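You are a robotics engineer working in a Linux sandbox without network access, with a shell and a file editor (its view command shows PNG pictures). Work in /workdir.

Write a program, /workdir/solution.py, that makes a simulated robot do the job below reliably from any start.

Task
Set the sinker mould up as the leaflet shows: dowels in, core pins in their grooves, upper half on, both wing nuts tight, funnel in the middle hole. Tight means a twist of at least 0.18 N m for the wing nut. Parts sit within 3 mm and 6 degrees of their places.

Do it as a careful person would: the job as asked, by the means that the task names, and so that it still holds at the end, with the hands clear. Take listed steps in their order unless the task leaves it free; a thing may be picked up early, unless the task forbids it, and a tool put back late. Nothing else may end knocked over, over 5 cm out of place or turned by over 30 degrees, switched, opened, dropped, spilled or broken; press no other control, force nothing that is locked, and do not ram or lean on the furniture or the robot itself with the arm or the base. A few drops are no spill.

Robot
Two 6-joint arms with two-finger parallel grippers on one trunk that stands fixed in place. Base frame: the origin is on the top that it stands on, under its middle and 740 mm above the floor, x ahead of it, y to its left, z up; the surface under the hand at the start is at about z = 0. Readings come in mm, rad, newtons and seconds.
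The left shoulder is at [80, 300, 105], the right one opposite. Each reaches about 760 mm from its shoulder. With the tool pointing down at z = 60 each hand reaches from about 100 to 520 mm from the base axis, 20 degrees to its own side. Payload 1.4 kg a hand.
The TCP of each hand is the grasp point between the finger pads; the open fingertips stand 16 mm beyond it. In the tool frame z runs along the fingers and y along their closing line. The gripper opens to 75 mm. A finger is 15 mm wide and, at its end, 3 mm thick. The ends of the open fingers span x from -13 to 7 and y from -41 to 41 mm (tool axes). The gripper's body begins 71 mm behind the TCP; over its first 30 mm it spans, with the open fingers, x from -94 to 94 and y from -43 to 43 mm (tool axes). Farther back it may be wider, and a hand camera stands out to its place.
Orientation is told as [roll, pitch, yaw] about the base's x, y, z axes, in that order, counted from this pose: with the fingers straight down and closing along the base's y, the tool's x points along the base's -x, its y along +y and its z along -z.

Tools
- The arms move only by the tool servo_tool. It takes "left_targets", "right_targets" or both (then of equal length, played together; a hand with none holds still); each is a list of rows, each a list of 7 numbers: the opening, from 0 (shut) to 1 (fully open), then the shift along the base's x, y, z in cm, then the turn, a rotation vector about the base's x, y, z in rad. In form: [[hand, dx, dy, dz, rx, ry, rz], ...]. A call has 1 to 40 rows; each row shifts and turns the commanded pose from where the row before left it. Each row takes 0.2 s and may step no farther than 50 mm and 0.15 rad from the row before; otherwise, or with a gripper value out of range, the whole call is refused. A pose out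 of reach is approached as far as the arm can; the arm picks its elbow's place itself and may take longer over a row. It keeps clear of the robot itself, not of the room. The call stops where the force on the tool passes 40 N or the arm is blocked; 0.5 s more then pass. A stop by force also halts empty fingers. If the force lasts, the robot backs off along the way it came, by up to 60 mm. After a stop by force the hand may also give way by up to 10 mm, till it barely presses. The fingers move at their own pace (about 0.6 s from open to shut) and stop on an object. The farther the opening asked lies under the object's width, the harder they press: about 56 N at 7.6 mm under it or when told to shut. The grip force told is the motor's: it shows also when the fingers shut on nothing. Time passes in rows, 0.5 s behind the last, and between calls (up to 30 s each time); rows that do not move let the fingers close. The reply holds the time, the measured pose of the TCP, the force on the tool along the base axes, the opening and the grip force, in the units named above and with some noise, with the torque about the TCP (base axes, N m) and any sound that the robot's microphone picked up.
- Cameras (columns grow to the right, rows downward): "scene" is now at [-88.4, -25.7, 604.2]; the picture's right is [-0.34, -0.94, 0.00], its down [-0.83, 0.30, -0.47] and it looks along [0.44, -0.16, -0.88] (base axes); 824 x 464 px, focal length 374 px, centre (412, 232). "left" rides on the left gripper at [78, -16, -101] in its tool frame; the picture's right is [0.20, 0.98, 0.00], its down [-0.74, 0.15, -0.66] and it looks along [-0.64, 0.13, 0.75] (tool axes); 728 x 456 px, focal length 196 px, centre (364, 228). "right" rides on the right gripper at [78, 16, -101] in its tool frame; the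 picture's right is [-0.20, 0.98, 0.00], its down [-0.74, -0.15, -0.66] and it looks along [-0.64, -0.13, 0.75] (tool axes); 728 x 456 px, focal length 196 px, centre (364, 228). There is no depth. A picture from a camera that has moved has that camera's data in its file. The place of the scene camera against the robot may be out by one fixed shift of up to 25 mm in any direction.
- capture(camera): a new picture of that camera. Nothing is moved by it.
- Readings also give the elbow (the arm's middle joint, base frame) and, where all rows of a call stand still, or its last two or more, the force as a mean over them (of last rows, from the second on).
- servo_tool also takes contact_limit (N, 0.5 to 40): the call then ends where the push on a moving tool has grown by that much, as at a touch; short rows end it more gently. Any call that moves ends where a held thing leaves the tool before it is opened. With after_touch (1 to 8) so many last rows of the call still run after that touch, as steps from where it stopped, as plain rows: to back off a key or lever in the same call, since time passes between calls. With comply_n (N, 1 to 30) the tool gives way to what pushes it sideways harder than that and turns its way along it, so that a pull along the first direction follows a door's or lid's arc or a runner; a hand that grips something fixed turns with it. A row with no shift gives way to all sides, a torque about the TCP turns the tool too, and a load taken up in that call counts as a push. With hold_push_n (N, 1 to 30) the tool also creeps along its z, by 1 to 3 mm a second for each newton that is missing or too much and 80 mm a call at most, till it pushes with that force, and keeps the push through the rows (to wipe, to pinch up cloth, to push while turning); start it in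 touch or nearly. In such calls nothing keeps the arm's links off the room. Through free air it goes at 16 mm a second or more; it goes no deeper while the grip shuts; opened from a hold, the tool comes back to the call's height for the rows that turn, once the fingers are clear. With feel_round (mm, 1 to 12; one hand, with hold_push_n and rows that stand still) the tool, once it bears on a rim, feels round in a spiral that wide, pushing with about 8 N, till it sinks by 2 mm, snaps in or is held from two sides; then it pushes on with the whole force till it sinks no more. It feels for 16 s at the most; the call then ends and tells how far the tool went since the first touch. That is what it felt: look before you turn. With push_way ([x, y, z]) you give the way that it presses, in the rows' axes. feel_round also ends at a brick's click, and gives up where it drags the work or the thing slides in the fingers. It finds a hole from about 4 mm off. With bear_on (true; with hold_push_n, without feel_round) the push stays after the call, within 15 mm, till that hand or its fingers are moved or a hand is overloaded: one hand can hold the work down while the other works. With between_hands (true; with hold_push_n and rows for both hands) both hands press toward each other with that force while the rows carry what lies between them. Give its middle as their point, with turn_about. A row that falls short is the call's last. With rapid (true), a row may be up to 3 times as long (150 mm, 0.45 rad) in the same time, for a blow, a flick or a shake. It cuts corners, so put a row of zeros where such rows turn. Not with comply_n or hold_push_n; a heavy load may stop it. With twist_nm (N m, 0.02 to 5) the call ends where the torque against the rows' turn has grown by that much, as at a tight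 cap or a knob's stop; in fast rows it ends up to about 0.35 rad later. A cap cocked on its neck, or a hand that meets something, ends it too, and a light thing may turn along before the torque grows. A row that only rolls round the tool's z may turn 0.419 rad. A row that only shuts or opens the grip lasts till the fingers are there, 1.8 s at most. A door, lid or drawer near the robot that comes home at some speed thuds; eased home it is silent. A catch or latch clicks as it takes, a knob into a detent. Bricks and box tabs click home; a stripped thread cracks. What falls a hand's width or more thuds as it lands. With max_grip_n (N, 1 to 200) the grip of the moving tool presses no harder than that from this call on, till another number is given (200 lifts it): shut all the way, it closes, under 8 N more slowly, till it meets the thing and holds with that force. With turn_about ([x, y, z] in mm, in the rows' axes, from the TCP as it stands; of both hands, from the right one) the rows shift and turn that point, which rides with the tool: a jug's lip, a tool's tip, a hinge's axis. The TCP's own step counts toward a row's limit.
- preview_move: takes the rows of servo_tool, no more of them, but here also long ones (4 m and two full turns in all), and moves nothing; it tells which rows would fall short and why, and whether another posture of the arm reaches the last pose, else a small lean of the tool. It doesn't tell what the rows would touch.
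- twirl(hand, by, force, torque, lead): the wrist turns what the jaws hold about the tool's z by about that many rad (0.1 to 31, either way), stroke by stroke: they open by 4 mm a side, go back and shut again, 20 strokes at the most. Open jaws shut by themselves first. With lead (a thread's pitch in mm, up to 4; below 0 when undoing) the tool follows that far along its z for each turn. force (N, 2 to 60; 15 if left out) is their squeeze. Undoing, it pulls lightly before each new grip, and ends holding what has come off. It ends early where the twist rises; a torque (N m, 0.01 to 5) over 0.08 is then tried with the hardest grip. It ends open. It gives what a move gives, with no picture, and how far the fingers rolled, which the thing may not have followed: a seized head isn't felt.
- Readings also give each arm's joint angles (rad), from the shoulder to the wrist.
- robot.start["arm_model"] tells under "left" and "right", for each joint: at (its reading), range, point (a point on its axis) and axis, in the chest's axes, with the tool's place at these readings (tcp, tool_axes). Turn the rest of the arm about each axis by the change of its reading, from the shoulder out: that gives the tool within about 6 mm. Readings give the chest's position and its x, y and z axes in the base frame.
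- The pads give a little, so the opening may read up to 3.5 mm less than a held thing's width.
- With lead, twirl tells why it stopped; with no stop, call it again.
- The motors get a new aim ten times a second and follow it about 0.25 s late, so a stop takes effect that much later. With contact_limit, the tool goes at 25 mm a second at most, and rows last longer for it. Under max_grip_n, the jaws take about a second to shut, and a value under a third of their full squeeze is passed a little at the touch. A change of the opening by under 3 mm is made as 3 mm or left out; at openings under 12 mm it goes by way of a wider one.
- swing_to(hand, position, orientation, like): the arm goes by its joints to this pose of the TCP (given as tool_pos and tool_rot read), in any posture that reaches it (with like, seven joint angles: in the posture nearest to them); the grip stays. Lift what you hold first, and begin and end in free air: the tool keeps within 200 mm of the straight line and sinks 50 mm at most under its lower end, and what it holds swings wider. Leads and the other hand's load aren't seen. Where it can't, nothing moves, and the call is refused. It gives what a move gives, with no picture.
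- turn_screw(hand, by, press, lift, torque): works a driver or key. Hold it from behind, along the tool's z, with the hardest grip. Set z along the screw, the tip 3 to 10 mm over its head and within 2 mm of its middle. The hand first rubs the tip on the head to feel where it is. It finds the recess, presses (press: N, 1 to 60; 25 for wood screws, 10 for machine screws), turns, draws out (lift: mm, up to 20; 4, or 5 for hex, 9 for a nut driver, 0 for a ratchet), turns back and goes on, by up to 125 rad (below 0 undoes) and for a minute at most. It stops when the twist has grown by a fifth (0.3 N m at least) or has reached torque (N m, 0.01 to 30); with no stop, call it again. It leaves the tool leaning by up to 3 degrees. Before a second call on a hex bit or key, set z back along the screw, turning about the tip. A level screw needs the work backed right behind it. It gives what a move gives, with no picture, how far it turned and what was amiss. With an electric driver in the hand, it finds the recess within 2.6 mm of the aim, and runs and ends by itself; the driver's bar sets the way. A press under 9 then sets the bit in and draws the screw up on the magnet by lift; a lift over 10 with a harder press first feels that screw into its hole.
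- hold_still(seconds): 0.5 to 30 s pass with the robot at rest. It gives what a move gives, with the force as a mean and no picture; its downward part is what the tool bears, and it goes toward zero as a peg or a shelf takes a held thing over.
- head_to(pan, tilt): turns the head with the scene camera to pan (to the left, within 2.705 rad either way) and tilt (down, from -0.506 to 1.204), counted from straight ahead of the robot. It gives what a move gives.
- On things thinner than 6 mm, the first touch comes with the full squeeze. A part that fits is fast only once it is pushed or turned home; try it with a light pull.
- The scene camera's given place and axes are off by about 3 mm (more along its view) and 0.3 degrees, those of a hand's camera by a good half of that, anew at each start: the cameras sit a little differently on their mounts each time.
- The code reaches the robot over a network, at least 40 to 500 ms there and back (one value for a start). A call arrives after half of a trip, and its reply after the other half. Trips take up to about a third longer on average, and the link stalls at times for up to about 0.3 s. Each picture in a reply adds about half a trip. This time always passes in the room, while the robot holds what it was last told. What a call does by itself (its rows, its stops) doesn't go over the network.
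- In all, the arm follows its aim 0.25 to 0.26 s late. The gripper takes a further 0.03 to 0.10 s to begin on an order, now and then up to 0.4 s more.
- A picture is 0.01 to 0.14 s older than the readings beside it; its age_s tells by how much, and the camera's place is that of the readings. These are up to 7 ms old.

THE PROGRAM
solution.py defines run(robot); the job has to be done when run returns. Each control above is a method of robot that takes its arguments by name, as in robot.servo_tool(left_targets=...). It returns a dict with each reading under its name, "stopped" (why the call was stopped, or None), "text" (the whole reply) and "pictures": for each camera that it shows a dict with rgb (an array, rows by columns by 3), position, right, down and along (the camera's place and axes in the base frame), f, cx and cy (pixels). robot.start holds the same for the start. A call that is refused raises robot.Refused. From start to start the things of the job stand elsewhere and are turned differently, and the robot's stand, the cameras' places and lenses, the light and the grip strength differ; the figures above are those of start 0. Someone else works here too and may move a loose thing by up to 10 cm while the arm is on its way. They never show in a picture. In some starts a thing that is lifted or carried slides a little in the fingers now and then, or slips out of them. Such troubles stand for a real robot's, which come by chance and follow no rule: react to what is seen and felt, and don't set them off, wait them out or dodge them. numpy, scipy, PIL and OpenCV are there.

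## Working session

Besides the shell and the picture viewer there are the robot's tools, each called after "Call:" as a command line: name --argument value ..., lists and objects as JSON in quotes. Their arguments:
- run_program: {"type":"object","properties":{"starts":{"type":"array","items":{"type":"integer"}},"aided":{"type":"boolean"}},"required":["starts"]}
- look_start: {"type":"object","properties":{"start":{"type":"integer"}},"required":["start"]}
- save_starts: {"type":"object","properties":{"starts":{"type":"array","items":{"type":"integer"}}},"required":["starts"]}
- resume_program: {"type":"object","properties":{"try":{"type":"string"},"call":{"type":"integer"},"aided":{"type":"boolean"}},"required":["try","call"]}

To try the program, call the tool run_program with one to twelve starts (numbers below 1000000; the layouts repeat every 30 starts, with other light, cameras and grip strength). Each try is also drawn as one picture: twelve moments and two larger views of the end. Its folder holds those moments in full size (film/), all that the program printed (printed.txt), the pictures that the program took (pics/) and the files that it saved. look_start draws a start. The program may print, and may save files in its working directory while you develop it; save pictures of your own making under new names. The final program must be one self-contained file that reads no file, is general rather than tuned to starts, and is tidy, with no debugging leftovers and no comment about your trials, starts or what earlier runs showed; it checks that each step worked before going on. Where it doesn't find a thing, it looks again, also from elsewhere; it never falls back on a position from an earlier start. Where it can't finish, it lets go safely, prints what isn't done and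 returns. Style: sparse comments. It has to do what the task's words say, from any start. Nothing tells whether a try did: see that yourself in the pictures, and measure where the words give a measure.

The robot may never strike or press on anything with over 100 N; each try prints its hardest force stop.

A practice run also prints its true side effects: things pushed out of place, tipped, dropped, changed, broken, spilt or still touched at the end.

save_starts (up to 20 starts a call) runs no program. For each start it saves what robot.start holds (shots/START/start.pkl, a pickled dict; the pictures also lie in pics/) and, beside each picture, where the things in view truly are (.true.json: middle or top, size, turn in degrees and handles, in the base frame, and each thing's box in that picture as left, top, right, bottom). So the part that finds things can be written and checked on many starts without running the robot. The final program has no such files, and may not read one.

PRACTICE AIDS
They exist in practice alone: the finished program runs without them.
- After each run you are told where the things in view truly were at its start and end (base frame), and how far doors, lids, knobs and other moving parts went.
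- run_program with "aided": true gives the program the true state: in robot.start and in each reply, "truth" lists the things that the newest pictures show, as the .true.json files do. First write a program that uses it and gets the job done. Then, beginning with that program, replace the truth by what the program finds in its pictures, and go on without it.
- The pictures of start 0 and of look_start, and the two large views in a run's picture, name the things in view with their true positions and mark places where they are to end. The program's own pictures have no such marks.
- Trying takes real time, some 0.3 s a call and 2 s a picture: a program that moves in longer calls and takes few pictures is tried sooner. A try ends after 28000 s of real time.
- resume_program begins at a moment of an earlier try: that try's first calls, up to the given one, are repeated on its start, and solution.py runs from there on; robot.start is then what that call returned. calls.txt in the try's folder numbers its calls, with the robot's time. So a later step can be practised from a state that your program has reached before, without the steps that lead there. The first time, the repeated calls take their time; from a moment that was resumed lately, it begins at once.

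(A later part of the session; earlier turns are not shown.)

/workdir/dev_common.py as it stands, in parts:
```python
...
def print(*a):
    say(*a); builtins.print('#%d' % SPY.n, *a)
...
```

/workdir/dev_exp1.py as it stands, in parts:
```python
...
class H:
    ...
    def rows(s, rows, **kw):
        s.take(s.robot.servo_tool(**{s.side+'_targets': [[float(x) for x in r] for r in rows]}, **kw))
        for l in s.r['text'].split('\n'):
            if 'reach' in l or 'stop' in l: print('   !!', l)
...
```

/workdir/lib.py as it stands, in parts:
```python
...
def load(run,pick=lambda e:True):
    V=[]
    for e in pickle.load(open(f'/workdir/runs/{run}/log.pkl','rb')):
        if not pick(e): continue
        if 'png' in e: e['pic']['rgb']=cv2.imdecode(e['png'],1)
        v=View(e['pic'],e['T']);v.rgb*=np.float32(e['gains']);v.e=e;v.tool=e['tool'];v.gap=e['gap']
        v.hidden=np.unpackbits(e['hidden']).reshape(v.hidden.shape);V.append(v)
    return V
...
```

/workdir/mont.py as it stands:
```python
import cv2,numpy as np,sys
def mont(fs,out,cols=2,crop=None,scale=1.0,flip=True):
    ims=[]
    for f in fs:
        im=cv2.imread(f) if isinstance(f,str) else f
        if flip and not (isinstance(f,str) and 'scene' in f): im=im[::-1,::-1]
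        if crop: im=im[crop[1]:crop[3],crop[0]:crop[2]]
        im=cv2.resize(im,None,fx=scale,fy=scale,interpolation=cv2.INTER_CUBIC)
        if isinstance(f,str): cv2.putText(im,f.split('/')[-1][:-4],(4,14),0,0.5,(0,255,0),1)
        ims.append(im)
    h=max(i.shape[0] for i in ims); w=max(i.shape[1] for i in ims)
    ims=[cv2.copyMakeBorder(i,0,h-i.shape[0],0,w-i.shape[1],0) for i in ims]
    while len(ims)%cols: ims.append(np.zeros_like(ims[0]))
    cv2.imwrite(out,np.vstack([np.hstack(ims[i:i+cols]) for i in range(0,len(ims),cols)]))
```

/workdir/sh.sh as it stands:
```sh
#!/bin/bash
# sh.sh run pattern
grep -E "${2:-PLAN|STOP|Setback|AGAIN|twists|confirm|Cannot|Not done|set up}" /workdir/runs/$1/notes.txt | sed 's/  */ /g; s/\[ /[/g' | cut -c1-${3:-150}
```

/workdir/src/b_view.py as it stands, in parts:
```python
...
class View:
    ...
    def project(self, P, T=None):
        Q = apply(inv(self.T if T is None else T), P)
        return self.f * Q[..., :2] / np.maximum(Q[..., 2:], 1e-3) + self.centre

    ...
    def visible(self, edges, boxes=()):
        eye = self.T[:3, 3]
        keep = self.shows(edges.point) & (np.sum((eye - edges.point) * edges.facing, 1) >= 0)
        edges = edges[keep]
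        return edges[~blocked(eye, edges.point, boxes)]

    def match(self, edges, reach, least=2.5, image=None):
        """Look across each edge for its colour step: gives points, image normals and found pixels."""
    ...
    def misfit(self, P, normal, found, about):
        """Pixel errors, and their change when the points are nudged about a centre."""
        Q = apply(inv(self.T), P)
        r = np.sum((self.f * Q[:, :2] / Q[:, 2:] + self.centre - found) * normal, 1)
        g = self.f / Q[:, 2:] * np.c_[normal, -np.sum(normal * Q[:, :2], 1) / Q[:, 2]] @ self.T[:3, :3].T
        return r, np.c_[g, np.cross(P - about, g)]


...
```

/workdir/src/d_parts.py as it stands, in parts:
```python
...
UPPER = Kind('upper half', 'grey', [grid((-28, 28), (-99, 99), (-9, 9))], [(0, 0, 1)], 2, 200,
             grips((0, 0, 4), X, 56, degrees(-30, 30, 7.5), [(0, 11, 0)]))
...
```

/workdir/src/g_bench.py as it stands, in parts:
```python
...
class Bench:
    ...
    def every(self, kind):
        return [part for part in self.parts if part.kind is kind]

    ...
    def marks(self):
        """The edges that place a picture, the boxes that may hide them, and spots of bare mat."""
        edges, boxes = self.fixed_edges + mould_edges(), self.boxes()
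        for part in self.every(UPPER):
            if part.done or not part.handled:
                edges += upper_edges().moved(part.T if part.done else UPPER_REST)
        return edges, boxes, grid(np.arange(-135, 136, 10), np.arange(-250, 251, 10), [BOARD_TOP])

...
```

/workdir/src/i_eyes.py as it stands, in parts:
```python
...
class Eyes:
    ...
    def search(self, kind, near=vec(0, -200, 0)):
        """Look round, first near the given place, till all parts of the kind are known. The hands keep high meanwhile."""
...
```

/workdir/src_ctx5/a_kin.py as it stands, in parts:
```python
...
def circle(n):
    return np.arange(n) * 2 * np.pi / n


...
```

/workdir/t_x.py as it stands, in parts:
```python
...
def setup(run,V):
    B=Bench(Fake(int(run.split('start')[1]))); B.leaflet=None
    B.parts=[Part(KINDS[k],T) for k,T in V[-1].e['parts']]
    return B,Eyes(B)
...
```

Call:
run_program --starts '[0,3,4,6,7,9,12,15,17,21,22,28]' --aided true

```text
start 0: the program ran to its end; ended at 1669 s after 846 calls; force stops 0; side effects: none; picture: runs/025_start0/film.png
truly, at the start (base frame, mm): core pin middle [267.0, 210.0, 28.0], turned -90.0 degrees; core pin middle [267.0, 160.0, 28.0], turned -90.0 degrees; core pin middle [382.0, 210.0, 28.0], turned -90.0 degrees; core pin middle [382.0, 160.0, 28.0], turned -90.0 degrees; steel dowel middle [355.0, -141.0, 28.0], turned 32.0 degrees; steel dowel middle [220.0, -281.0, 6.0], turned 180.0 degrees; upper mould half middle [405.0, 0.0, 30.0], turned -90.0 degrees; pouring funnel middle [306.0, -172.0, 33.0], turned 29.0 degrees; wing nut middle [357.0, -291.0, 8.0], turned -91.0 degrees; wing nut middle [299.0, -241.0, 22.0], turned -115.0 degrees; casting board middle [340.0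, 0.0, 14.0], turned -90.0 degrees; sinker mould middle [266.0, 0.0, 49.0], turned -90.0 degrees; mould leaflet middle [622.0, -29.0, 133.0], turned -88.0 degrees
truly, at the end (base frame, mm): core pin middle [259.0, 17.0, 52.0], turned -90.0 degrees; core pin middle [257.0, -49.0, 52.0], turned -90.0 degrees; core pin middle [259.0, 50.0, 52.0], turned -90.0 degrees; core pin middle [258.0, -16.0, 52.0], turned -90.0 degrees; steel dowel middle [264.0, 68.0, 54.0], turned 132.0 degrees; upper mould half middle [279.0, 1.0, 61.0], turned -90.0 degrees; pouring funnel middle [279.0, 0.0, 78.0], turned 70.0 degrees; wing nut middle [280.0, 85.0, 81.0], turned 119.0 degrees; wing nut middle [280.0, -85.0, 81.0], turned -152.0 degrees
#846 The mould is set up.

start 3: the program ran to its end; ended at 1687 s after 857 calls; force stops 0; side effects: none; picture: runs/025_start3/film.png
truly, at the start (base frame, mm): core pin middle [267.0, 260.0, 28.0], turned -90.0 degrees; core pin middle [267.0, 210.0, 28.0], turned -90.0 degrees; core pin middle [382.0, 260.0, 28.0], turned -90.0 degrees; core pin middle [382.0, 210.0, 28.0], turned -90.0 degrees; steel dowel middle [373.0, -245.0, 14.0], turned 123.0 degrees; steel dowel middle [461.0, -137.0, 28.0], turned 157.0 degrees; upper mould half middle [405.0, 50.0, 30.0], turned -90.0 degrees; pouring funnel middle [484.0, 14.0, 33.0], turned 164.0 degrees; wing nut middle [172.0, -104.0, 9.0], turned 4.0 degrees; wing nut middle [183.0, -218.0, 11.0], turned 176.0 degrees; casting board middle [340.0, 50.0, 14.0], turned -90.0 degrees; sinker mould middle [266.0, 50.0, 49.0], turned -90.0 degrees; mould leaflet middle [632.0, 61.0, 133.0], turned -90.0 degrees
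truly, at the end (base frame, mm): core pin middle [257.0, 66.0, 52.0], turned -90.0 degrees; core pin middle [257.0, 0.0, 52.0], turned -90.0 degrees; core pin middle [257.0, 99.0, 52.0], turned -90.0 degrees; core pin middle [258.0, 33.0, 52.0], turned -90.0 degrees; steel dowel middle [263.0, 118.0, 54.0], turned 143.0 degrees; steel dowel middle [296.0, -18.0, 54.0], turned -178.0 degrees; upper mould half middle [279.0, 49.0, 61.0], turned -90.0 degrees; pouring funnel middle [279.0, 50.0, 78.0], turned 9.0 degrees; wing nut middle [281.0, -35.0, 81.0], turned 89.0 degrees; wing nut middle [279.0, 135.0, 81.0], turned 119.0 degrees
#857 The mould is set up.

start 4: the program did not end by itself; ended at 122 s after 60 calls; force stops 0; side effects: none; picture: runs/025_start4/film.png
truly, at the start (base frame, mm): core pin middle [267.0, 210.0, 28.0], turned -90.0 degrees; core pin middle [267.0, 160.0, 28.0], turned -90.0 degrees; core pin middle [382.0, 210.0, 28.0], turned -90.0 degrees; core pin middle [382.0, 160.0, 28.0], turned -90.0 degrees; steel dowel middle [500.0, -238.0, 14.0], turned -174.0 degrees; steel dowel middle [313.0, -242.0, 28.0], turned -21.0 degrees; upper mould half middle [405.0, 0.0, 30.0], turned -90.0 degrees; pouring funnel middle [281.0, -290.0, 19.0], turned 173.0 degrees; wing nut middle [479.0, -115.0, 22.0], turned -89.0 degrees; wing nut middle [416.0, -234.0, 22.0], turned -8.0 degrees; casting board middle [340.0, 0.0, 14.0], turned -90.0 degrees; sinker mould middle [266.0, 0.0, 49.0], turned -90.0 degrees; mould leaflet middle [618.0, 25.0, 133.0], turned -92.0 degrees
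truly, at the end (base frame, mm): core pin middle [267.0, 210.0, 28.0], turned -90.0 degrees; core pin middle [267.0, 160.0, 28.0], turned -90.0 degrees; core pin middle [382.0, 210.0, 28.0], turned -90.0 degrees; core pin middle [382.0, 160.0, 28.0], turned -90.0 degrees; steel dowel middle [500.0, -238.0, 14.0], turned -174.0 degrees; steel dowel middle [313.0, -242.0, 28.0], turned -21.0 degrees; upper mould half middle [405.0, 0.0, 30.0], turned -90.0 degrees; pouring funnel middle [281.0, -290.0, 19.0], turned 173.0 degrees; wing nut middle [479.0, -115.0, 22.0], turned -89.0 degrees; wing nut middle [416.0, -234.0, 22.0], turned -8.0 degrees; casting board middle [340.0, 0.0, 14.0], turned -90.0 degrees; sinker mould middle [266.0, 0.0, 49.0], turned -90.0 degrees; mould leaflet middle [618.0, 25.0, 133.0], turned -92.0 degrees
#53 Setback: the dowel is not where it was.

start 6: the simulator could not run this start; take another

start 7: the program ran to its end; ended at 1623 s after 829 calls; force stops 0; side effects: none; picture: runs/025_start7/film.png
truly, at the start (base frame, mm): core pin middle [217.0, 210.0, 28.0], turned -90.0 degrees; core pin middle [217.0, 160.0, 28.0], turned -90.0 degrees; core pin middle [332.0, 210.0, 28.0], turned -90.0 degrees; core pin middle [332.0, 160.0, 28.0], turned -90.0 degrees; steel dowel middle [428.0, -215.0, 28.0], turned 57.0 degrees; steel dowel middle [340.0, -278.0, 14.0], turned -35.0 degrees; upper mould half middle [355.0, 0.0, 30.0], turned -90.0 degrees; pouring funnel middle [279.0, -316.0, 19.0], turned 69.0 degrees; wing nut middle [241.0, -238.0, 22.0], turned -145.0 degrees; wing nut middle [300.0, -174.0, 22.0], turned -176.0 degrees; mould leaflet middle [569.0, -16.0, 133.0], turned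 -88.0 degrees; casting board middle [290.0, 0.0, 14.0], turned -90.0 degrees; sinker mould middle [216.0, 0.0, 49.0], turned -90.0 degrees
truly, at the end (base frame, mm): core pin middle [208.0, 16.0, 52.0], turned -90.0 degrees; core pin middle [208.0, -49.0, 52.0], turned -90.0 degrees; core pin middle [208.0, 49.0, 52.0], turned -90.0 degrees; core pin middle [207.0, -16.0, 52.0], turned -91.0 degrees; steel dowel middle [214.0, 68.0, 54.0], turned 133.0 degrees; upper mould half middle [230.0, -1.0, 61.0], turned -91.0 degrees; pouring funnel middle [230.0, -1.0, 78.0], turned 112.0 degrees; wing nut middle [230.0, 85.0, 81.0], turned -68.0 degrees; wing nut middle [230.0, -85.0, 81.0], turned 32.0 degrees
#305 Setback: the fingers closed to 0 mm on the wing nut.
#379 Setback: the fingers closed to 19 mm on the wing nut.
#612 Setback: the wing nut slipped out of the fingers.
#829 The mould is set up.

start 9: the program ran to its end; ended at 1664 s after 805 calls; force stops 0; side effects: none; picture: runs/025_start9/film.png
truly, at the start (base frame, mm): core pin middle [267.0, 210.0, 28.0], turned -90.0 degrees; core pin middle [267.0, 160.0, 28.0], turned -90.0 degrees; core pin middle [382.0, 210.0, 28.0], turned -90.0 degrees; core pin middle [382.0, 160.0, 28.0], turned -90.0 degrees; steel dowel middle [468.0, -90.0, 28.0], turned -151.0 degrees; steel dowel middle [394.0, -315.0, 14.0], turned -140.0 degrees; upper mould half middle [405.0, 0.0, 30.0], turned -90.0 degrees; pouring funnel middle [474.0, 38.0, 33.0], turned -52.0 degrees; wing nut middle [417.0, -262.0, 22.0], turned -176.0 degrees; wing nut middle [498.0, -169.0, 10.0], turned -100.0 degrees; casting board middle [340.0, 0.0, 14.0], turned -90.0 degrees; sinker mould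 middle [266.0, 0.0, 49.0], turned -90.0 degrees; mould leaflet middle [626.0, -3.0, 133.0], turned -90.0 degrees
truly, at the end (base frame, mm): core pin middle [259.0, 17.0, 52.0], turned -90.0 degrees; core pin middle [258.0, -49.0, 52.0], turned -90.0 degrees; core pin middle [257.0, 50.0, 52.0], turned -90.0 degrees; core pin middle [258.0, -16.0, 52.0], turned -90.0 degrees; steel dowel middle [296.0, -68.0, 54.0], turned -178.0 degrees; upper mould half middle [279.0, 1.0, 61.0], turned -90.0 degrees; pouring funnel middle [279.0, 1.0, 78.0], turned -60.0 degrees; wing nut middle [280.0, -85.0, 81.0], turned -157.0 degrees; wing nut middle [280.0, 85.0, 81.0], turned 115.0 degrees
#318 Setback: the wing nut is not where it was.
#336 Setback: the wing nut slipped out of the fingers.
#805 The mould is set up.

start 12: the simulator could not run this start; take another

start 15: the program ran to its end; ended at 1713 s after 821 calls; force stops 0; side effects: none; picture: runs/025_start15/film.png
truly, at the start (base frame, mm): core pin middle [267.0, 210.0, 28.0], turned -90.0 degrees; core pin middle [267.0, 160.0, 28.0], turned -90.0 degrees; core pin middle [382.0, 210.0, 28.0], turned -90.0 degrees; core pin middle [382.0, 160.0, 28.0], turned -90.0 degrees; steel dowel middle [411.0, -251.0, 28.0], turned 124.0 degrees; steel dowel middle [150.0, -164.0, 14.0], turned -162.0 degrees; upper mould half middle [405.0, 0.0, 30.0], turned -90.0 degrees; pouring funnel middle [311.0, -293.0, 19.0], turned 118.0 degrees; wing nut middle [486.0, -4.0, 22.0], turned -38.0 degrees; wing nut middle [504.0, -208.0, 11.0], turned 101.0 degrees; casting board middle [340.0, 0.0, 14.0], turned -90.0 degrees; sinker mould middle [266.0, 0.0, 49.0], turned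 -90.0 degrees; mould leaflet middle [620.0, 0.0, 133.0], turned -90.0 degrees
truly, at the end (base frame, mm): core pin middle [257.0, 16.0, 52.0], turned -90.0 degrees; core pin middle [258.0, -49.0, 52.0], turned -90.0 degrees; core pin middle [258.0, 49.0, 52.0], turned -90.0 degrees; core pin middle [258.0, -16.0, 52.0], turned -90.0 degrees; steel dowel middle [264.0, 68.0, 54.0], turned 117.0 degrees; upper mould half middle [280.0, 1.0, 61.0], turned -90.0 degrees; pouring funnel middle [280.0, 1.0, 78.0], turned 86.0 degrees; wing nut middle [280.0, -85.0, 81.0], turned -155.0 degrees; wing nut middle [280.0, 85.0, 81.0], turned 124.0 degrees
#475 Setback: the fingers closed to 0 mm on the wing nut.
#490 Setback: the fingers closed to 0 mm on the wing nut.
#505 Setback: the fingers closed to 0 mm on the wing nut.
#523 Setback: no free way for the right hand.
#821 The mould is set up.

start 17: the simulator could not run this start; take another

start 21: the simulator could not run this start; take another

start 22: the program ran to its end; ended at 1673 s after 824 calls; force stops 0; side effects: none; picture: runs/025_start22/film.png
truly, at the start (base frame, mm): core pin middle [267.0, 210.0, 28.0], turned -90.0 degrees; core pin middle [267.0, 160.0, 28.0], turned -90.0 degrees; core pin middle [382.0, 210.0, 28.0], turned -90.0 degrees; core pin middle [382.0, 160.0, 28.0], turned -90.0 degrees; steel dowel middle [209.0, -139.0, 28.0], turned -100.0 degrees; steel dowel middle [452.0, -256.0, 28.0], turned 40.0 degrees; upper mould half middle [405.0, 0.0, 30.0], turned -90.0 degrees; pouring funnel middle [488.0, -128.0, 33.0], turned 90.0 degrees; wing nut middle [241.0, -280.0, 11.0], turned 163.0 degrees; wing nut middle [330.0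, -161.0, 22.0], turned 51.0 degrees; casting board middle [340.0, 0.0, 14.0], turned -90.0 degrees; sinker mould middle [266.0, 0.0, 49.0], turned -90.0 degrees; mould leaflet middle [625.0, -6.0, 133.0], turned -89.0 degrees
truly, at the end (base frame, mm): core pin middle [258.0, 17.0, 52.0], turned -90.0 degrees; core pin middle [257.0, -49.0, 52.0], turned -90.0 degrees; core pin middle [258.0, 50.0, 52.0], turned -90.0 degrees; core pin middle [257.0, -16.0, 52.0], turned -90.0 degrees; steel dowel middle [264.0, 68.0, 54.0], turned 100.0 degrees; upper mould half middle [279.0, 1.0, 61.0], turned -90.0 degrees; pouring funnel middle [280.0, 1.0, 78.0], turned 47.0 degrees; wing nut middle [280.0, 85.0, 81.0], turned -65.0 degrees; wing nut middle [280.0, -85.0, 81.0], turned -149.0 degrees
#53 Setback: the dowel is not where it was.
#566 Setback: the wing nut is not where it was.
#591 Setback: the wing nut was not where it had been.
#824 The mould is set up.

start 28: the program ran to its end; ended at 1731 s after 929 calls; force stops 1, the hardest at 40 N; side effects: none; picture: runs/025_start28/film.png
truly, at the start (base frame, mm): core pin middle [267.0, 210.0, 28.0], turned -90.0 degrees; core pin middle [267.0, 160.0, 28.0], turned -90.0 degrees; core pin middle [382.0, 210.0, 28.0], turned -90.0 degrees; core pin middle [382.0, 160.0, 28.0], turned -90.0 degrees; steel dowel middle [363.0, -172.0, 28.0], turned -66.0 degrees; steel dowel middle [191.0, -134.0, 28.0], turned -125.0 degrees; upper mould half middle [405.0, 0.0, 30.0], turned -90.0 degrees; pouring funnel middle [457.0, -286.0, 14.0], turned 16.0 degrees; wing nut middle [365.0, -294.0, 8.0], turned 175.0 degrees; wing nut middle [488.0, 34.0, 22.0], turned 134.0 degrees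; casting board middle [340.0, 0.0, 14.0], turned -90.0 degrees; sinker mould middle [266.0, 0.0, 49.0], turned -90.0 degrees; mould leaflet middle [620.0, 0.0, 133.0], turned -90.0 degrees
truly, at the end (base frame, mm): core pin middle [259.0, 17.0, 52.0], turned -90.0 degrees; core pin middle [258.0, -50.0, 52.0], turned -89.0 degrees; core pin middle [259.0, 50.0, 52.0], turned -90.0 degrees; core pin middle [257.0, -17.0, 52.0], turned -89.0 degrees; steel dowel middle [264.0, 68.0, 54.0], turned 88.0 degrees; upper mould half middle [280.0, 1.0, 61.0], turned -90.0 degrees; pouring funnel middle [280.0, 1.0, 78.0], turned -105.0 degrees; wing nut middle [280.0, 85.0, 81.0], turned -66.0 degrees; wing nut middle [280.0, -85.0, 81.0], turned -153.0 degrees
#322 Setback: the fingers closed to 24 mm on the wing nut.
#381 Setback: the wing nut slipped out of the fingers.
#929 The mould is set up.
```

```bash
cd /workdir; ls -la runs/025_start4 runs/025_start6 2>&1 | head -30; tail -5 runs/025_start4/printed.txt; tail -4 runs/025_start4/calls.txt | cut -c1-200; dmesg 2>/dev/null | tail -5; cat /sys/fs/cgroup/memory.events /sys/fs/cgroup/memory.max /sys/fs/cgroup/memory.peak 2>/dev/null; free -m; df -h /workdir | tail -1; du -sh runs
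```

```text
runs/025_start4:
total 1528
drwxr-xr-x  4 agent agent    4096 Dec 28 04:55 .
drwxr-xr-x 60 agent agent    4096 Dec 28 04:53 ..
-rw-r--r--  1 agent agent    1160 Jan  1  1970 calls.txt
drwxr-xr-x  2 agent agent    4096 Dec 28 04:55 film
-rw-r--r--  1 agent agent 1434376 Jan  1  1970 film.png
drwxr-xr-x  2 agent agent    4096 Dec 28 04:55 pics
-rw-r--r--  1 agent agent      44 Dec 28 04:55 printed.txt
-rw-r--r--  1 agent agent  100421 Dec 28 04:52 solution.py

runs/025_start6:
total 160
drwxr-xr-x  4 agent agent   4096 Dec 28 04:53 .
drwxr-xr-x 60 agent agent   4096 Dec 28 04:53 ..
drwxr-xr-x  2 agent agent  36864 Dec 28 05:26 .link
drwxr-xr-x  2 agent agent  12288 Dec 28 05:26 pics
-rw-r--r--  1 agent agent      0 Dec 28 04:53 printed.txt
-rw-r--r--  1 agent agent 100421 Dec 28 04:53 solution.py
#53 Setback: the dowel is not where it was.
57 112.1 s capture
58 116.7 s servo_tool
59 117.0 s capture
60 122.1 s servo_tool
               total        used        free      shared  buff/cache   available
Mem:            3984         359        3196          13         663        3624
Swap:              0           0           0
/dev/vda        252G  7.5G   74G  10% /
6.0G	runs
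```

```bash
cd /workdir && for s in 6 12 17 21; do echo $s $(ls runs/025_start$s/pics | wc -l) $(ls -t --full-time runs/025_start$s/pics | sed -n 2p | cut -c30-) $(ls -a runs/025_start$s) ; cat runs/025_start$s/printed.txt; ls runs/025_start$s/.link | tail -2; done; ls -la --time-style=full-iso runs/025_start{0,3,7,9,15,22,28}/printed.txt | cut -c30-; du -sh runs/025_start0/*; ps aux --sort=-rss | head -5 | cut -c1-160; python3 -c "
import resource,numpy,cv2,scipy.spatial
print(resource.getrusage(0).ru_maxrss/1e3)
exec(open('lib.py').read())
print(resource.getrusage(0).ru_maxrss/1e3)"
```

```text
6 316 95 1970-01-01 00:00:00.000000000 +0000 000_left.json . .. .link pics printed.txt solution.py
pid
up
12 82 93 1970-01-01 00:00:00.000000000 +0000 000_left.json . .. .link pics printed.txt solution.py
pid
up
17 82 96 1970-01-01 00:00:00.000000000 +0000 000_left.json . .. .link pics printed.txt solution.py
pid
up
21 82 96 1970-01-01 00:00:00.000000000 +0000 000_left.json . .. .link pics printed.txt solution.py
pid
up
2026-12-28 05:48:14.970511655 +0000 runs/025_start0/printed.txt
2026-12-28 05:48:35.106512504 +0000 runs/025_start15/printed.txt
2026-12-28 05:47:30.378509774 +0000 runs/025_start22/printed.txt
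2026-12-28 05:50:48.050518111 +0000 runs/025_start28/printed.txt
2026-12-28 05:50:50.194518202 +0000 runs/025_start3/printed.txt
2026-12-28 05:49:42.870515362 +0000 runs/025_start7/printed.txt
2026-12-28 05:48:01.410511083 +0000 runs/025_start9/printed.txt
20K	runs/025_start0/calls.txt
3.2M	runs/025_start0/film
1.5M	runs/025_start0/film.png
94M	runs/025_start0/log.pkl
24K	runs/025_start0/notes.txt
89M	runs/025_start0/pics
4.0K	runs/025_start0/printed.txt
100K	runs/025_start0/solution.py
USER       PID %CPU %MEM    VSZ   RSS TTY      STAT START   TIME COMMAND
root         1  0.8  0.3  65716 13856 ?        S<Ll 00:23   2:44 /process_api --firecracker-init --addr 0.0.0.0:2024 --max-ws-buffer-size 32768 --block-local-co
agent    32434  0.0  0.1   7112  4236 ?        R    05:51   0:00 ps aux --sort=-rss
agent      444  0.0  0.0   6000  3472 ?        Ss   00:23   0:00 bash /dev/fd/3
78.8
84.088
```

```bash
cd /workdir && rm -rf runs/025_start{6,12,17,21} runs/0{0,1}*/pics runs/02[0-4]*/pics; cat > t_g.py <<'E'
import sys,re
for run in sys.argv[2:]:
    print('==',run); cur=None; rows=[]
    for l in open(f'runs/{run}/notes.txt'):
        l=re.sub(r'\s+',' ',l).replace('[ ','[').replace(' ]',']')
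        if l.startswith('PLAN'):
            cur=[l[5:].replace('wing nut ','').replace(' r0','').replace('right','r').replace('left','l')] if sys.argv[1] in l else None
            if cur: rows.append(cur)
        elif cur is not None:
            if 'refresh' in l and len(cur)==1: cur.append('R '+re.sub(r'.* t(\d+) \| err',r't\1',l))
            elif 'at grip' in l: cur.append(l.split()[0]+' rm'+l.split()[3]+' '+re.search(r'\[(\S+ \S+ \S+)',l).group(1))
            elif 'shut' in l: cur.append('S '+re.search(r'\[(\S+ \S+ \S+)',l).group(1)+' g'+l.split()[-1])
            elif 'lifted' in l: cur.append('L '+re.sub(r'.* t(\d+) \| err',r't\1',l).rsplit('[',1)[0])
            elif 'Setback' in l: cur.append('FAIL')
            elif 'STOP' in l and 'force' in l: cur.append('FORCE')
            elif 'AGAIN' in l: cur.append('H')
    for r in rows:
        if 'True' not in r[0] or {'FAIL','FORCE','H'}&set(r): print('|'.join(x.strip() for x in r).replace(' False',''))
E
python3 t_g.py 'wing nut' 025_start{7,9,15,28,0,3,22} | cut -c1-200; grep -h JUMP runs/025_*/notes.txt | wc -l; grep -c AGAIN runs/025_*/notes.txt
```

```text
== 025_start7
17.5 l 39 9,-165,30 y-86 p37 -> -57,-27,93 y60 p-32|R t89 [-0.1 0.4 -0.2] t90|#303 rm-15.8 0.6 -2.9 12.8|S 3.1 -6.8 14.3 g0.0|FAIL
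18.7 r 14.0 15,-185,41 y135 p0 -> 71,-235,44 y3 p0|R t89 [1.1 -0.5 -0.3] t90|#319 rm14.5 -0.8 -0.3 0.9|S -1.1 -0.5 -0.7 g11.2|L t91 [0.1 -0.4 0.6] t90
19.3 r 39 82,-247,30 y87 p11 -> 79,-241,30 y89 p0|R t132 [-0.2 0. -0.3] t122|#350 rm1.8 0.3 0.2 1.|S 2.3 0.1 1.4 g38.4|L t131 [-0.3 -0.2 -1.5] t122
12.1 r 39 81,-244,30 y90 p37 -> 80,-247,35 y-89 p-42|R t89 [-0.1 -0.5 -0.5] t90|#377 rm1.7 1.8 -0.5 0.4|S 3.8 6.6 10.5 g18.8|FAIL
11.3 r 39 87,-230,40 y2 p2 r29 -> 79,-238,39 y90 p0|R t30 [0.1 0.5 -0.2] t27|#392 rm1.6 0.8 -0.5 1.4|S 1.6 -1.7 1.5 g38.4|L t30 [-0.7 0.7 -0.5] t29
15.2 l 39 -55,-232,30 y-59 p37 -> -57,36,93 y60 p-32|R t89 [-0.5 0.7 0.1] t90|#596 rm1.6 0.5 -1.1 0.1|S -0.3 -4.1 0.6 g37.2|L t88 [-1.4 2.2 -0.4] t88|FAIL
== 025_start9
12.8 r 39 76,-256,31 y93 p-22 -> 70,-247,35 y90 p47|R t90 [-0.3 -0.2 -0.7] t90|FAIL
13.2 r 39 76,-254,31 y-85 p30 -> 70,-246,36 y-89 p-39|R t87 [0.1 -0.2 -0.7] t90|#332 rm1.3 -0.4 0.3 -0.3|S -2.7 1.7 0.1 g37.0|FAIL
16.8 r 39 104,-303,16 y-57 p-14 -> 66,-245,35 y60 p55|R t89 [-0.2 -0.3 -0.9] t90|#350 rm2.7 0.3 0.4 0.3|S -0.8 -1.3 0.2 g37.8|L t90 [0.5 -0.8 0.7] t90
23.0 r 24.0 154,-173,32 y-45 p29 -> -184,-72,36 y65 p29|R t74 [0.1 0.1 -0.5] t76|#543 rm2.1 -0.3 0.3 -1.|S 11.9 6.6 7.5 g3.0|L t75 [0.7 8.7 -3.5] t36
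9.5 r 39 -179,-60,21 y152 p0 -> -190,-70,21 y90 p0|R t1 [-0.4 -0.6 -0.1] t0|#573 rm7.8 -0.1 0.8 0.6|S -0.4 0.1 -0.9 g38.3|L t1 [-0.3 -0.4 0.3] t0
== 025_start15
14.4 r 39 140,-9,30 y52 p37 -> 70,-125,37 y-89 p-32|R t89 [-0.5 1. -0.1] t90|#283 rm1.5 -0.1 1.9 0.4|S 2.2 1.8 0.1 g37.6|L t88 [-1.9 -1.2 0.6] t88
27.1 r 32.0 163,-209,30 y14 p30 -> -199,-42,35 y99 p30|R t171 [1.8 0.1 -2.1] t180|#473 rm7.7 -0.3 -0.1 -1.3|S -0.3 0.4 -0.3 g0.0|FAIL
24.6 r 14.0 166,-202,25 y-15 p30 -> 79,-244,44 y86 p30|R t120 [0.4 -0.5 -1.1] t122|#488 rm6.6 -0.1 -1.6 -1.3|S 0.6 -0. -0.4 g0.0|FAIL
28.1 r 14.0 163,-203,20 y-15 p30 -> -197,35,24 y98 p30|R t121 [-0.2 0.9 -2.5] t90|#503 rm1.3 3. 0.5 0.9|S 4.1 2.3 3.7 g0.0|FAIL
33.7 r 20.0 175,-216,21 y30 p29 -> 36,98,39 y-9 p29|R t120 [0.5 -0.3 -0.9] t122|#518 rm6.0 0.4 0.4 0.1|S -0.1 0.1 -2. g13.9|L t119 [-0.1 -3.5 -0.8] t119|FAIL
20.2 r 39 -8,-336,16 y-35 p3 r1 -> 79,-241,30 y89 p0|R t124 [0.7 0.2 -0.1] t122|#550 rm2.3 -0.1 0.1 1.|S -0.2 -0.8 0.7 g38.3|L t123 [0.3 -0.4 -0.6] t122
19.8 r 40.0 81,-242,30 y89 p0 -> 79,-241,33 y88 p0|R t104 [1. 0.8 -1.] t122|#576 rm1.9 -0. -0.3 0.2|S -0.6 1.7 0.5 g38.3|L t104 [0.2 -0.2 -1.4] t122
13.7 r 39 80,-244,30 y-101 p-37 -> -199,-47,21 y90 p42|R t91 [0.1 -0.2 0.2] t90|#603 rm1.2 0.3 0.1 0.3|S 0.6 -1.6 0.3 g37.6|L t90 [0.3 -0.3 0.3] t90
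== 025_start28
20.1 l 39 148,37,33 y-136 p-15 -> 50,242,33 y-90 p-15|R t92 [-0.6 -0. -0.1] t90|#320 rm6.1 0.3 1. 2.1|S 1.2 -2.1 6.3 g24.3|FAIL
20.7 r 39 145,38,31 y55 p29 -> -60,31,87 y60 p30|R t92 [-0.2 -0.2 -0.4] t90|#337 rm3.4 2. 2.1 -2.1|S 2.9 1.3 0.2 g38.0|L t91 [0.4 -0.1 0.7] t92
13.3 l 39 -57,37,88 y57 p-22 -> -210,37,21 y-89 p47|R t89 [0.3 -0.4 -0.] t90|#365 rm2.1 0.3 -1.1 -0.3|S -0.3 -1.5 -0.7 g37.7|L t90 [0.3 0.6 1.2] t90|FAIL|FORCE
12.0 r 39 -193,5,23 y160 p22 -> -201,-52,23 y60 p22|R t0 [0. -0.2 -0.1] t0|#395 rm1.7 -0.8 0.6 -0.2|S -1.1 -1.7 -2.4 g38.3|L t0 [0.3 -1.1 -0.7] t0
18.4 r 39 44,-337,15 y105 p0 -> 9,-339,18 y-90 p30|R t120 [0.6 0.1 -1.] t122|#610 rm2.3 0.7 -0.1 0.7|S 3. -0.3 0.7 g38.4|L t120 [-0.8 1.9 -1.5] t120
13.2 r 39 7,-345,17 y-91 p-30 -> -199,-56,22 y90 p39|R t88 [0.8 -0.2 -0.5] t90|#637 rm1.6 -0.1 -1. 0.1|S -1.2 -0.7 0.8 g37.7|L t90 [0.3 -1.6 0.1] t90
== 025_start0
12.9 r 39 -49,-239,30 y-28 p37 -> 70,-247,35 y-89 p-42|R t89 [0.4 -0.1 -1.2] t90|#339 rm1.8 -1. 0.7 0.6|S 2.7 0.9 0.5 g37.4|L t89 [-2. 1.1 -0.3] t90
17.5 r 14.0 21,-286,27 y-90 p0 -> 66,-235,44 y0 p0|R t89 [0.6 0. -0.8] t90|#544 rm12.4 -0.7 -0.4 -0.4|S -0.3 -0.4 -1.7 g11.5|L t89 [0.5 -2.6 -0.2] t88
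13.0 r 39 64,-247,30 y-92 p-37 -> -209,-57,21 y90 p42|R t90 [0.4 1.1 -0.4] t90|#575 rm2.6 1.1 0. 0.6|S 0.7 1. 0.3 g37.8|L t89 [0.3 -0.6 0.5] t90
13.1 r 39 -199,-82,17 y-62 p-22 -> -209,22,21 y90 p47|R t89 [-0. -1. -0.5] t90|#602 rm1.8 0.1 -0.2 0.|S 0.4 1.1 0.2 g37.8|L t90 [1.4 -1.4 0.4] t90
== 025_start3
19.5 r 14.0 -171,-149,30 y0 p0 -> -206,-98,31 y39 p0|R t84 [0.5 0.5 1.3] t81|#308 rm16.8 1.1 0.4 0.6|S 0.4 -0.3 -0.6 g11.5|L t83 [1.5 -0.3 0.8] t87
18.5 l 39 -193,-107,16 y-55 p0 -> -200,-99,18 y-90 p30|R t120 [-0.1 -0.1 -0.2] t122|#336 rm2.4 -0.6 -0.8 -0.1|S -1.9 -1.6 -0.9 g37.4|L t121 [3.1 -3.1 -0.3] t90
13.3 r 39 -193,-107,16 y102 p37 -> 70,-247,35 y-89 p-42|R t91 [0. -0. -0.7] t90|#364 rm1.9 0.4 -0.1 0.6|S 1.2 0.7 0.2 g37.8|L t89 [0.8 -0.3 1.1] t89
19.4 r 12.0 -144,-262,30 y59 p0 -> -189,-110,33 y-6 p0|R t74 [1. 0.4 0.4] t73|#580 rm4.5 1.1 0.6 1.9|S 1.1 1. 1. g10.8|L t74 [0.8 -0.4 -0.] t70
16.3 r 39 -193,-102,17 y25 p7 -> -199,-96,17 y90 p7|R t88 [0.4 0. -0.2] t90|#607 rm3.5 0.4 0.2 -0.5|S 1.6 -1.7 -1.3 g37.4|L t90 [0.9 -0.4 0.6] t90
12.5 l 39 -201,-89,15 y-92 p45 -> -56,37,92 y60 p-35|R t89 [-0.4 0.3 -0.6] t90|#635 rm1.1 -0.3 1.9 -0.1|S -0.5 -4.7 1.3 g37.4|L t89 [0.4 6.7 0.3] t89
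== 025_start22
13.4 r 39 -5,-167,30 y-35 p-14 -> 56,-245,35 y60 p55|R t104 [0.5 -0.5 -0.2] t90|#329 rm1.4 1. -0.5 0.|S -0.2 -1.7 0.6 g37.8|L t91 [1.7 -0.9 -0.6] t90
6.1 r 39 57,-246,35 y74 p0 -> -60,-85,105 y150 p0 True|R t0 [0.5 -0.3 0.2] t0|#355 rm8.1 1. -0.7 0.5|S -0.7 1. -0.9 g38.4|L t0 [0.2 -0.6 1.] t1|H
13.6 r 39 -101,-288,21 y72 p37 -> -205,-37,21 y120 p37|R t0 [0. -0.2 -0.5] t0|#540 rm5.3 0. 0.8 -1.|S 0.5 1. -1. g38.4|L t0 [-0.2 -0.2 0.1] t0
5.8 l 39 -210,-28,20 y-57 p0 -> -60,85,105 y-149 p0 True|R t0 [20.3 -79.3 -1.] t0|FAIL|FAIL
10.3 l 39 -231,52,23 y-68 p-14 -> -189,77,23 y-89 p-14|R t1 [0.4 -0. -0.3] t0|#604 rm7.9 -0.6 0.5 0.2|S 0.2 0.1 -0.9 g38.4|L t1 [0.9 -0.7 0.3] t0
39
runs/025_start0/notes.txt:0
runs/025_start15/notes.txt:0
runs/025_start22/notes.txt:1
runs/025_start28/notes.txt:6
runs/025_start3/notes.txt:3
runs/025_start7/notes.txt:0
runs/025_start9/notes.txt:0
```

```bash
cd /workdir && ./sh.sh 025_start7 . 160 | awk '/#29[0-9] |#30[0-9] /' | head -12; echo; ./sh.sh 025_start28 . 170 | awk '/#36[5-9] |#3[78][0-9] /' | head -14; ./sh.sh 025_start28 'AGAIN' 100 | head -3; ./sh.sh 025_start3 'AGAIN' 100 | head -3;  grep -h JUMP runs/025_*/notes.txt | sed 's/  */ /g; s/\[ /[/g' | cut -c1-80 | head -40 | paste - - 
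```

```text
#292 examine wing nut 0.81 [9.2 -173.9 21.8] t93 | err [-0.8 0.1 -0.2] t90
#294 examine wing nut 0.82 [10.1 -173.8 21.9] t90 | err [0.1 0.2 -0.1] t90
#297 refresh wing nut 0.47 [9.9 -173.6 21.8] t89 | err [-0.1 0.4 -0.2] t90
#303 at grip -15.8 l [0.6 -2.9 12.8 -0.2 -0.6 0.1] F [-2. 5.2 1.3] M [0.26 0.12 -0.09] gap 44.7
#305 shut 39 l [3.1 -6.8 14.3 -1.1 -1. 0.3] F [-0.2 3.1 3.8] M [0.29 0.14 -0.22] gap 0.0

#365 at grip 2.1 l [0.3 -1.1 -0.3 -0.3 0. 0.2] F [0.6 1.4 2.1] M [0.04 0.03 -0.03] gap 57.0
#367 shut 39 l [-0.3 -1.5 -0.7 -0.2 0.2 0.2] F [1.3 0.3 1.7] M [0. 0.06 0.02] gap 37.7
#370 lifted wing nut 0.00 [-60.7 32.6 90.2] t90 | err [0.3 0.6 1.2] t90 [0.68 -0. 10.16]
#372 JUMP left [-6.3 6. 15.3 0.1 6.8 -0.1] (139, 309)
#372 brought wing nut 0.00 [-217.6 36.4 48.6] t21 | err [-7.6 6.4 16.6] t20
 #377 servo_tool STOP stopped in row 1 (left hand): the held thing left the tool; the commanded pose is now the measured one []
#381 laid l [6.1 -21.7 9.3 -5.9 -2.6 0.2] F [-1.3 4.8 10.3] M [0.1 0.07 0.02] gap 13.9
 #382 servo_tool STOP stopped in row 1 (left hand): the force on the tool passed its limit at 40 N (the readings are from after the stop); the commanded pose is now the m
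#385 examine wing nut 0.81 [-195.7 5.4 10.5] t0 | err [0.3 -0.6 -0.5] t0
#387 examine wing nut 0.79 [-195.9 5.8 10.6] t0 | err [0.1 -0.2 -0.4] t0
#867 sunk AGAIN r [-1.8 3.1 12.5 1.8 -0.1 0. ] F [-0.2 1. 2.2] M [-0.08 0.04 0.01] gap 36.6
#877 sunk AGAIN r [1.5 2.4 14.3 1.6 -0.5 0.2] F [1.1 -0.5 4.5] M [-0.15 -0.01 -0.01] gap 36.6
#883 sunk AGAIN r [-2.6 3.7 9.3 1.6 0. 0. ] F [0.9 1. 0.3] M [0.01 0.05 -0.02] gap 36.6
#825 sunk AGAIN l [-0.7 -0.2 9.1 -0.5 -0.1 -0. ] F [1.9 0.2 5.3] M [0.18 0. 0.05] gap 37.1
#831 sunk AGAIN l [1.7 -0.3 9. -0.2 0.1 -0.1] F [1. 0.4 3.8] M [0.11 0. 0.02] gap 37.1
#837 sunk AGAIN l [-2.2 -0.1 4.2 -0.3 -0.5 0. ] F [0.8 -0.6 0.4] M [-0.02 -0.01 0.01] gap 37.1
#30 JUMP right [-1.8 -2.3 -1. -0.2 -0.1 -0.2] (343, 351)	#102 JUMP right [1.8 2.2 0.2 0.3 -0.5 -0. ] (243, 349)
#582 JUMP right [1.4 1.1 -0.6 -0.1 -0.2 -0. ] (103, 172)	#588 JUMP right [0.8 -0.2 0.5 -0. -0. -0.2] (87, 152)
#594 JUMP right [-0.7 -2.6 0.1 -0.4 -0.3 0.3] (121, 131)	#609 JUMP right [3.1 0. -0.1 0.4 0.3 0.2] (65, 110)
#619 JUMP right [-1.1 0.4 1. 0.3 -0.4 1.3] (55, 104)	#640 JUMP left [0.3 -1.2 3.7 -0.1 2.1 0.5] (126, 203)
#616 JUMP right [3. -3.7 0. 0.1 -0.1 -0.1] (76, 143)	#622 JUMP right [1.5 -3. 4.3 -0.5 1.2 0.4] (126, 171)
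#15 JUMP left [-1.9 1.7 -0.7 -0. 0. 0.4] (223, 227)	#210 JUMP left [-0.8 -0.6 3.5 0.6 -0.4 0. ] (209, 222)
#342 JUMP right [0.9 1.3 -0. -0.1 0.1 -0.1] (190, 379)	#557 JUMP right [0.7 0.7 -3.5 0.1 -1.6 -0.1] (120, 154)
#30 JUMP right [-1.9 -2. -1.3 -0.1 -0. -0.2] (338, 350)	#43 JUMP right [-2.1 -0. -3.3 -0.8 0.2 0.4] (429, 452)
#206 JUMP left [-1.1 -1.5 3.9 0.5 -0.4 -0.1] (217, 242)	#311 JUMP left [-1.9 -0.7 1.7 0.1 0.1 0.2] (133, 137)
#331 JUMP right [-1.1 1.9 -1.9 -0. 0. -0.1] (109, 110)	#338 JUMP right [1. -1. 2.3 0.2 -0.1 -0.1] (82, 82)
#372 JUMP left [-6.3 6. 15.3 0.1 6.8 -0.1] (139, 309)	#650 JUMP right [-0.5 2.8 1. -0.1 0.1 -0.2] (93, 153)
#820 JUMP right [-0.3 1.2 0.8 0.6 -0.5 -0.2] (287, 480)	#828 JUMP right [0.9 4.5 -0.2 0.3 -0.1 0.7] (225, 375)
#830 JUMP right [2.6 -0.3 -0.9 0.1 0.2 1. ] (218, 418)	#30 JUMP right [-1.3 -2.3 -0.4 -0.2 0.2 -0.1] (381, 410)
#160 JUMP left [-2.1 -1.4 -2.1 -0.2 0.2 -0.2] (168, 200)	#262 JUMP left [2.6 1.4 -0.2 0.1 -0.4 0.2] (428, 470)
#526 JUMP right [-3. -2.5 -0.4 -0.8 0.7 0.2] (340, 405)	#546 JUMP right [2.8 2.7 0.2 0.8 -0.5 -0.2] (355, 438)
#636 JUMP left [-0.1 -3.1 1.3 -0.1 0.3 -0.5] (61, 102)	#638 JUMP left [-1.1 -3.9 0.3 -0.1 0.2 -0.6] (75, 125)
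#640 JUMP left [0.6 9.3 -0.3 0.2 0.2 1.1] (122, 179)	#800 JUMP left [-1.1 1.5 2.1 -0.5 -0.4 0.2] (142, 185)
#30 JUMP right [-1.1 -2.8 -0.3 -0.2 -0.2 -0.3] (329, 353)	#33 JUMP right [-0.3 -1.2 -2.9 -0.5 0.4 -0.2] (196, 207)
#357 JUMP right [1.7 1.2 0.4 0.3 -0.2 0.5] (243, 447)	#367 JUMP right [0. 0. -0. -0. 0. 0.] (137, 348)
#534 JUMP right [-0.1 2.3 0.9 0.2 -0.2 0.1] (96, 101)	
```

```bash
cd /workdir && cat > t_a.py <<'E'
exec(open('t_ch.py').read().split('\nif __name__')[0])
ims=[]
for run,n in (('025_start3',636),('025_start28',372),('025_start7',304),('025_start15',619),('025_start28',828),('025_start7',367)):
    V=load(run,lambda e:e['n']==n)
    if not V: continue
    v=V[0]; B,E=setup(run,V)
    for p in B.every(UPPER): p.done=p.handled=True
    ed,boxes,mat=B.marks(); seen=v.visible(ed,boxes); P,nn,uv=v.match(seen,1.5); r=v.misfit(P,nn,uv,P[0])[0]
    im=np.clip(v.rgb[:,:,::-1]*1.25,0,255).astype('u1').copy()
    for u in v.project(seen.point): cv2.circle(im,tuple(u.round().astype(int)),1,(255,0,255),-1)
    for u in v.project(P[abs(r)<1]): cv2.circle(im,tuple(u.round().astype(int)),1,(0,255,0),-1)
    ims.append(im[::-1,::-1].copy()); print(run,n,v.e['fit'])
mont(ims[:4],'pics/m.png',2,None,1,False)
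E
python3 t_a.py
```

```text
025_start3 636 (61, 102)
025_start28 372 (139, 309)
025_start7 304 (159, 175)
025_start28 828 (225, 375)
025_start7 367 (270, 279)
```

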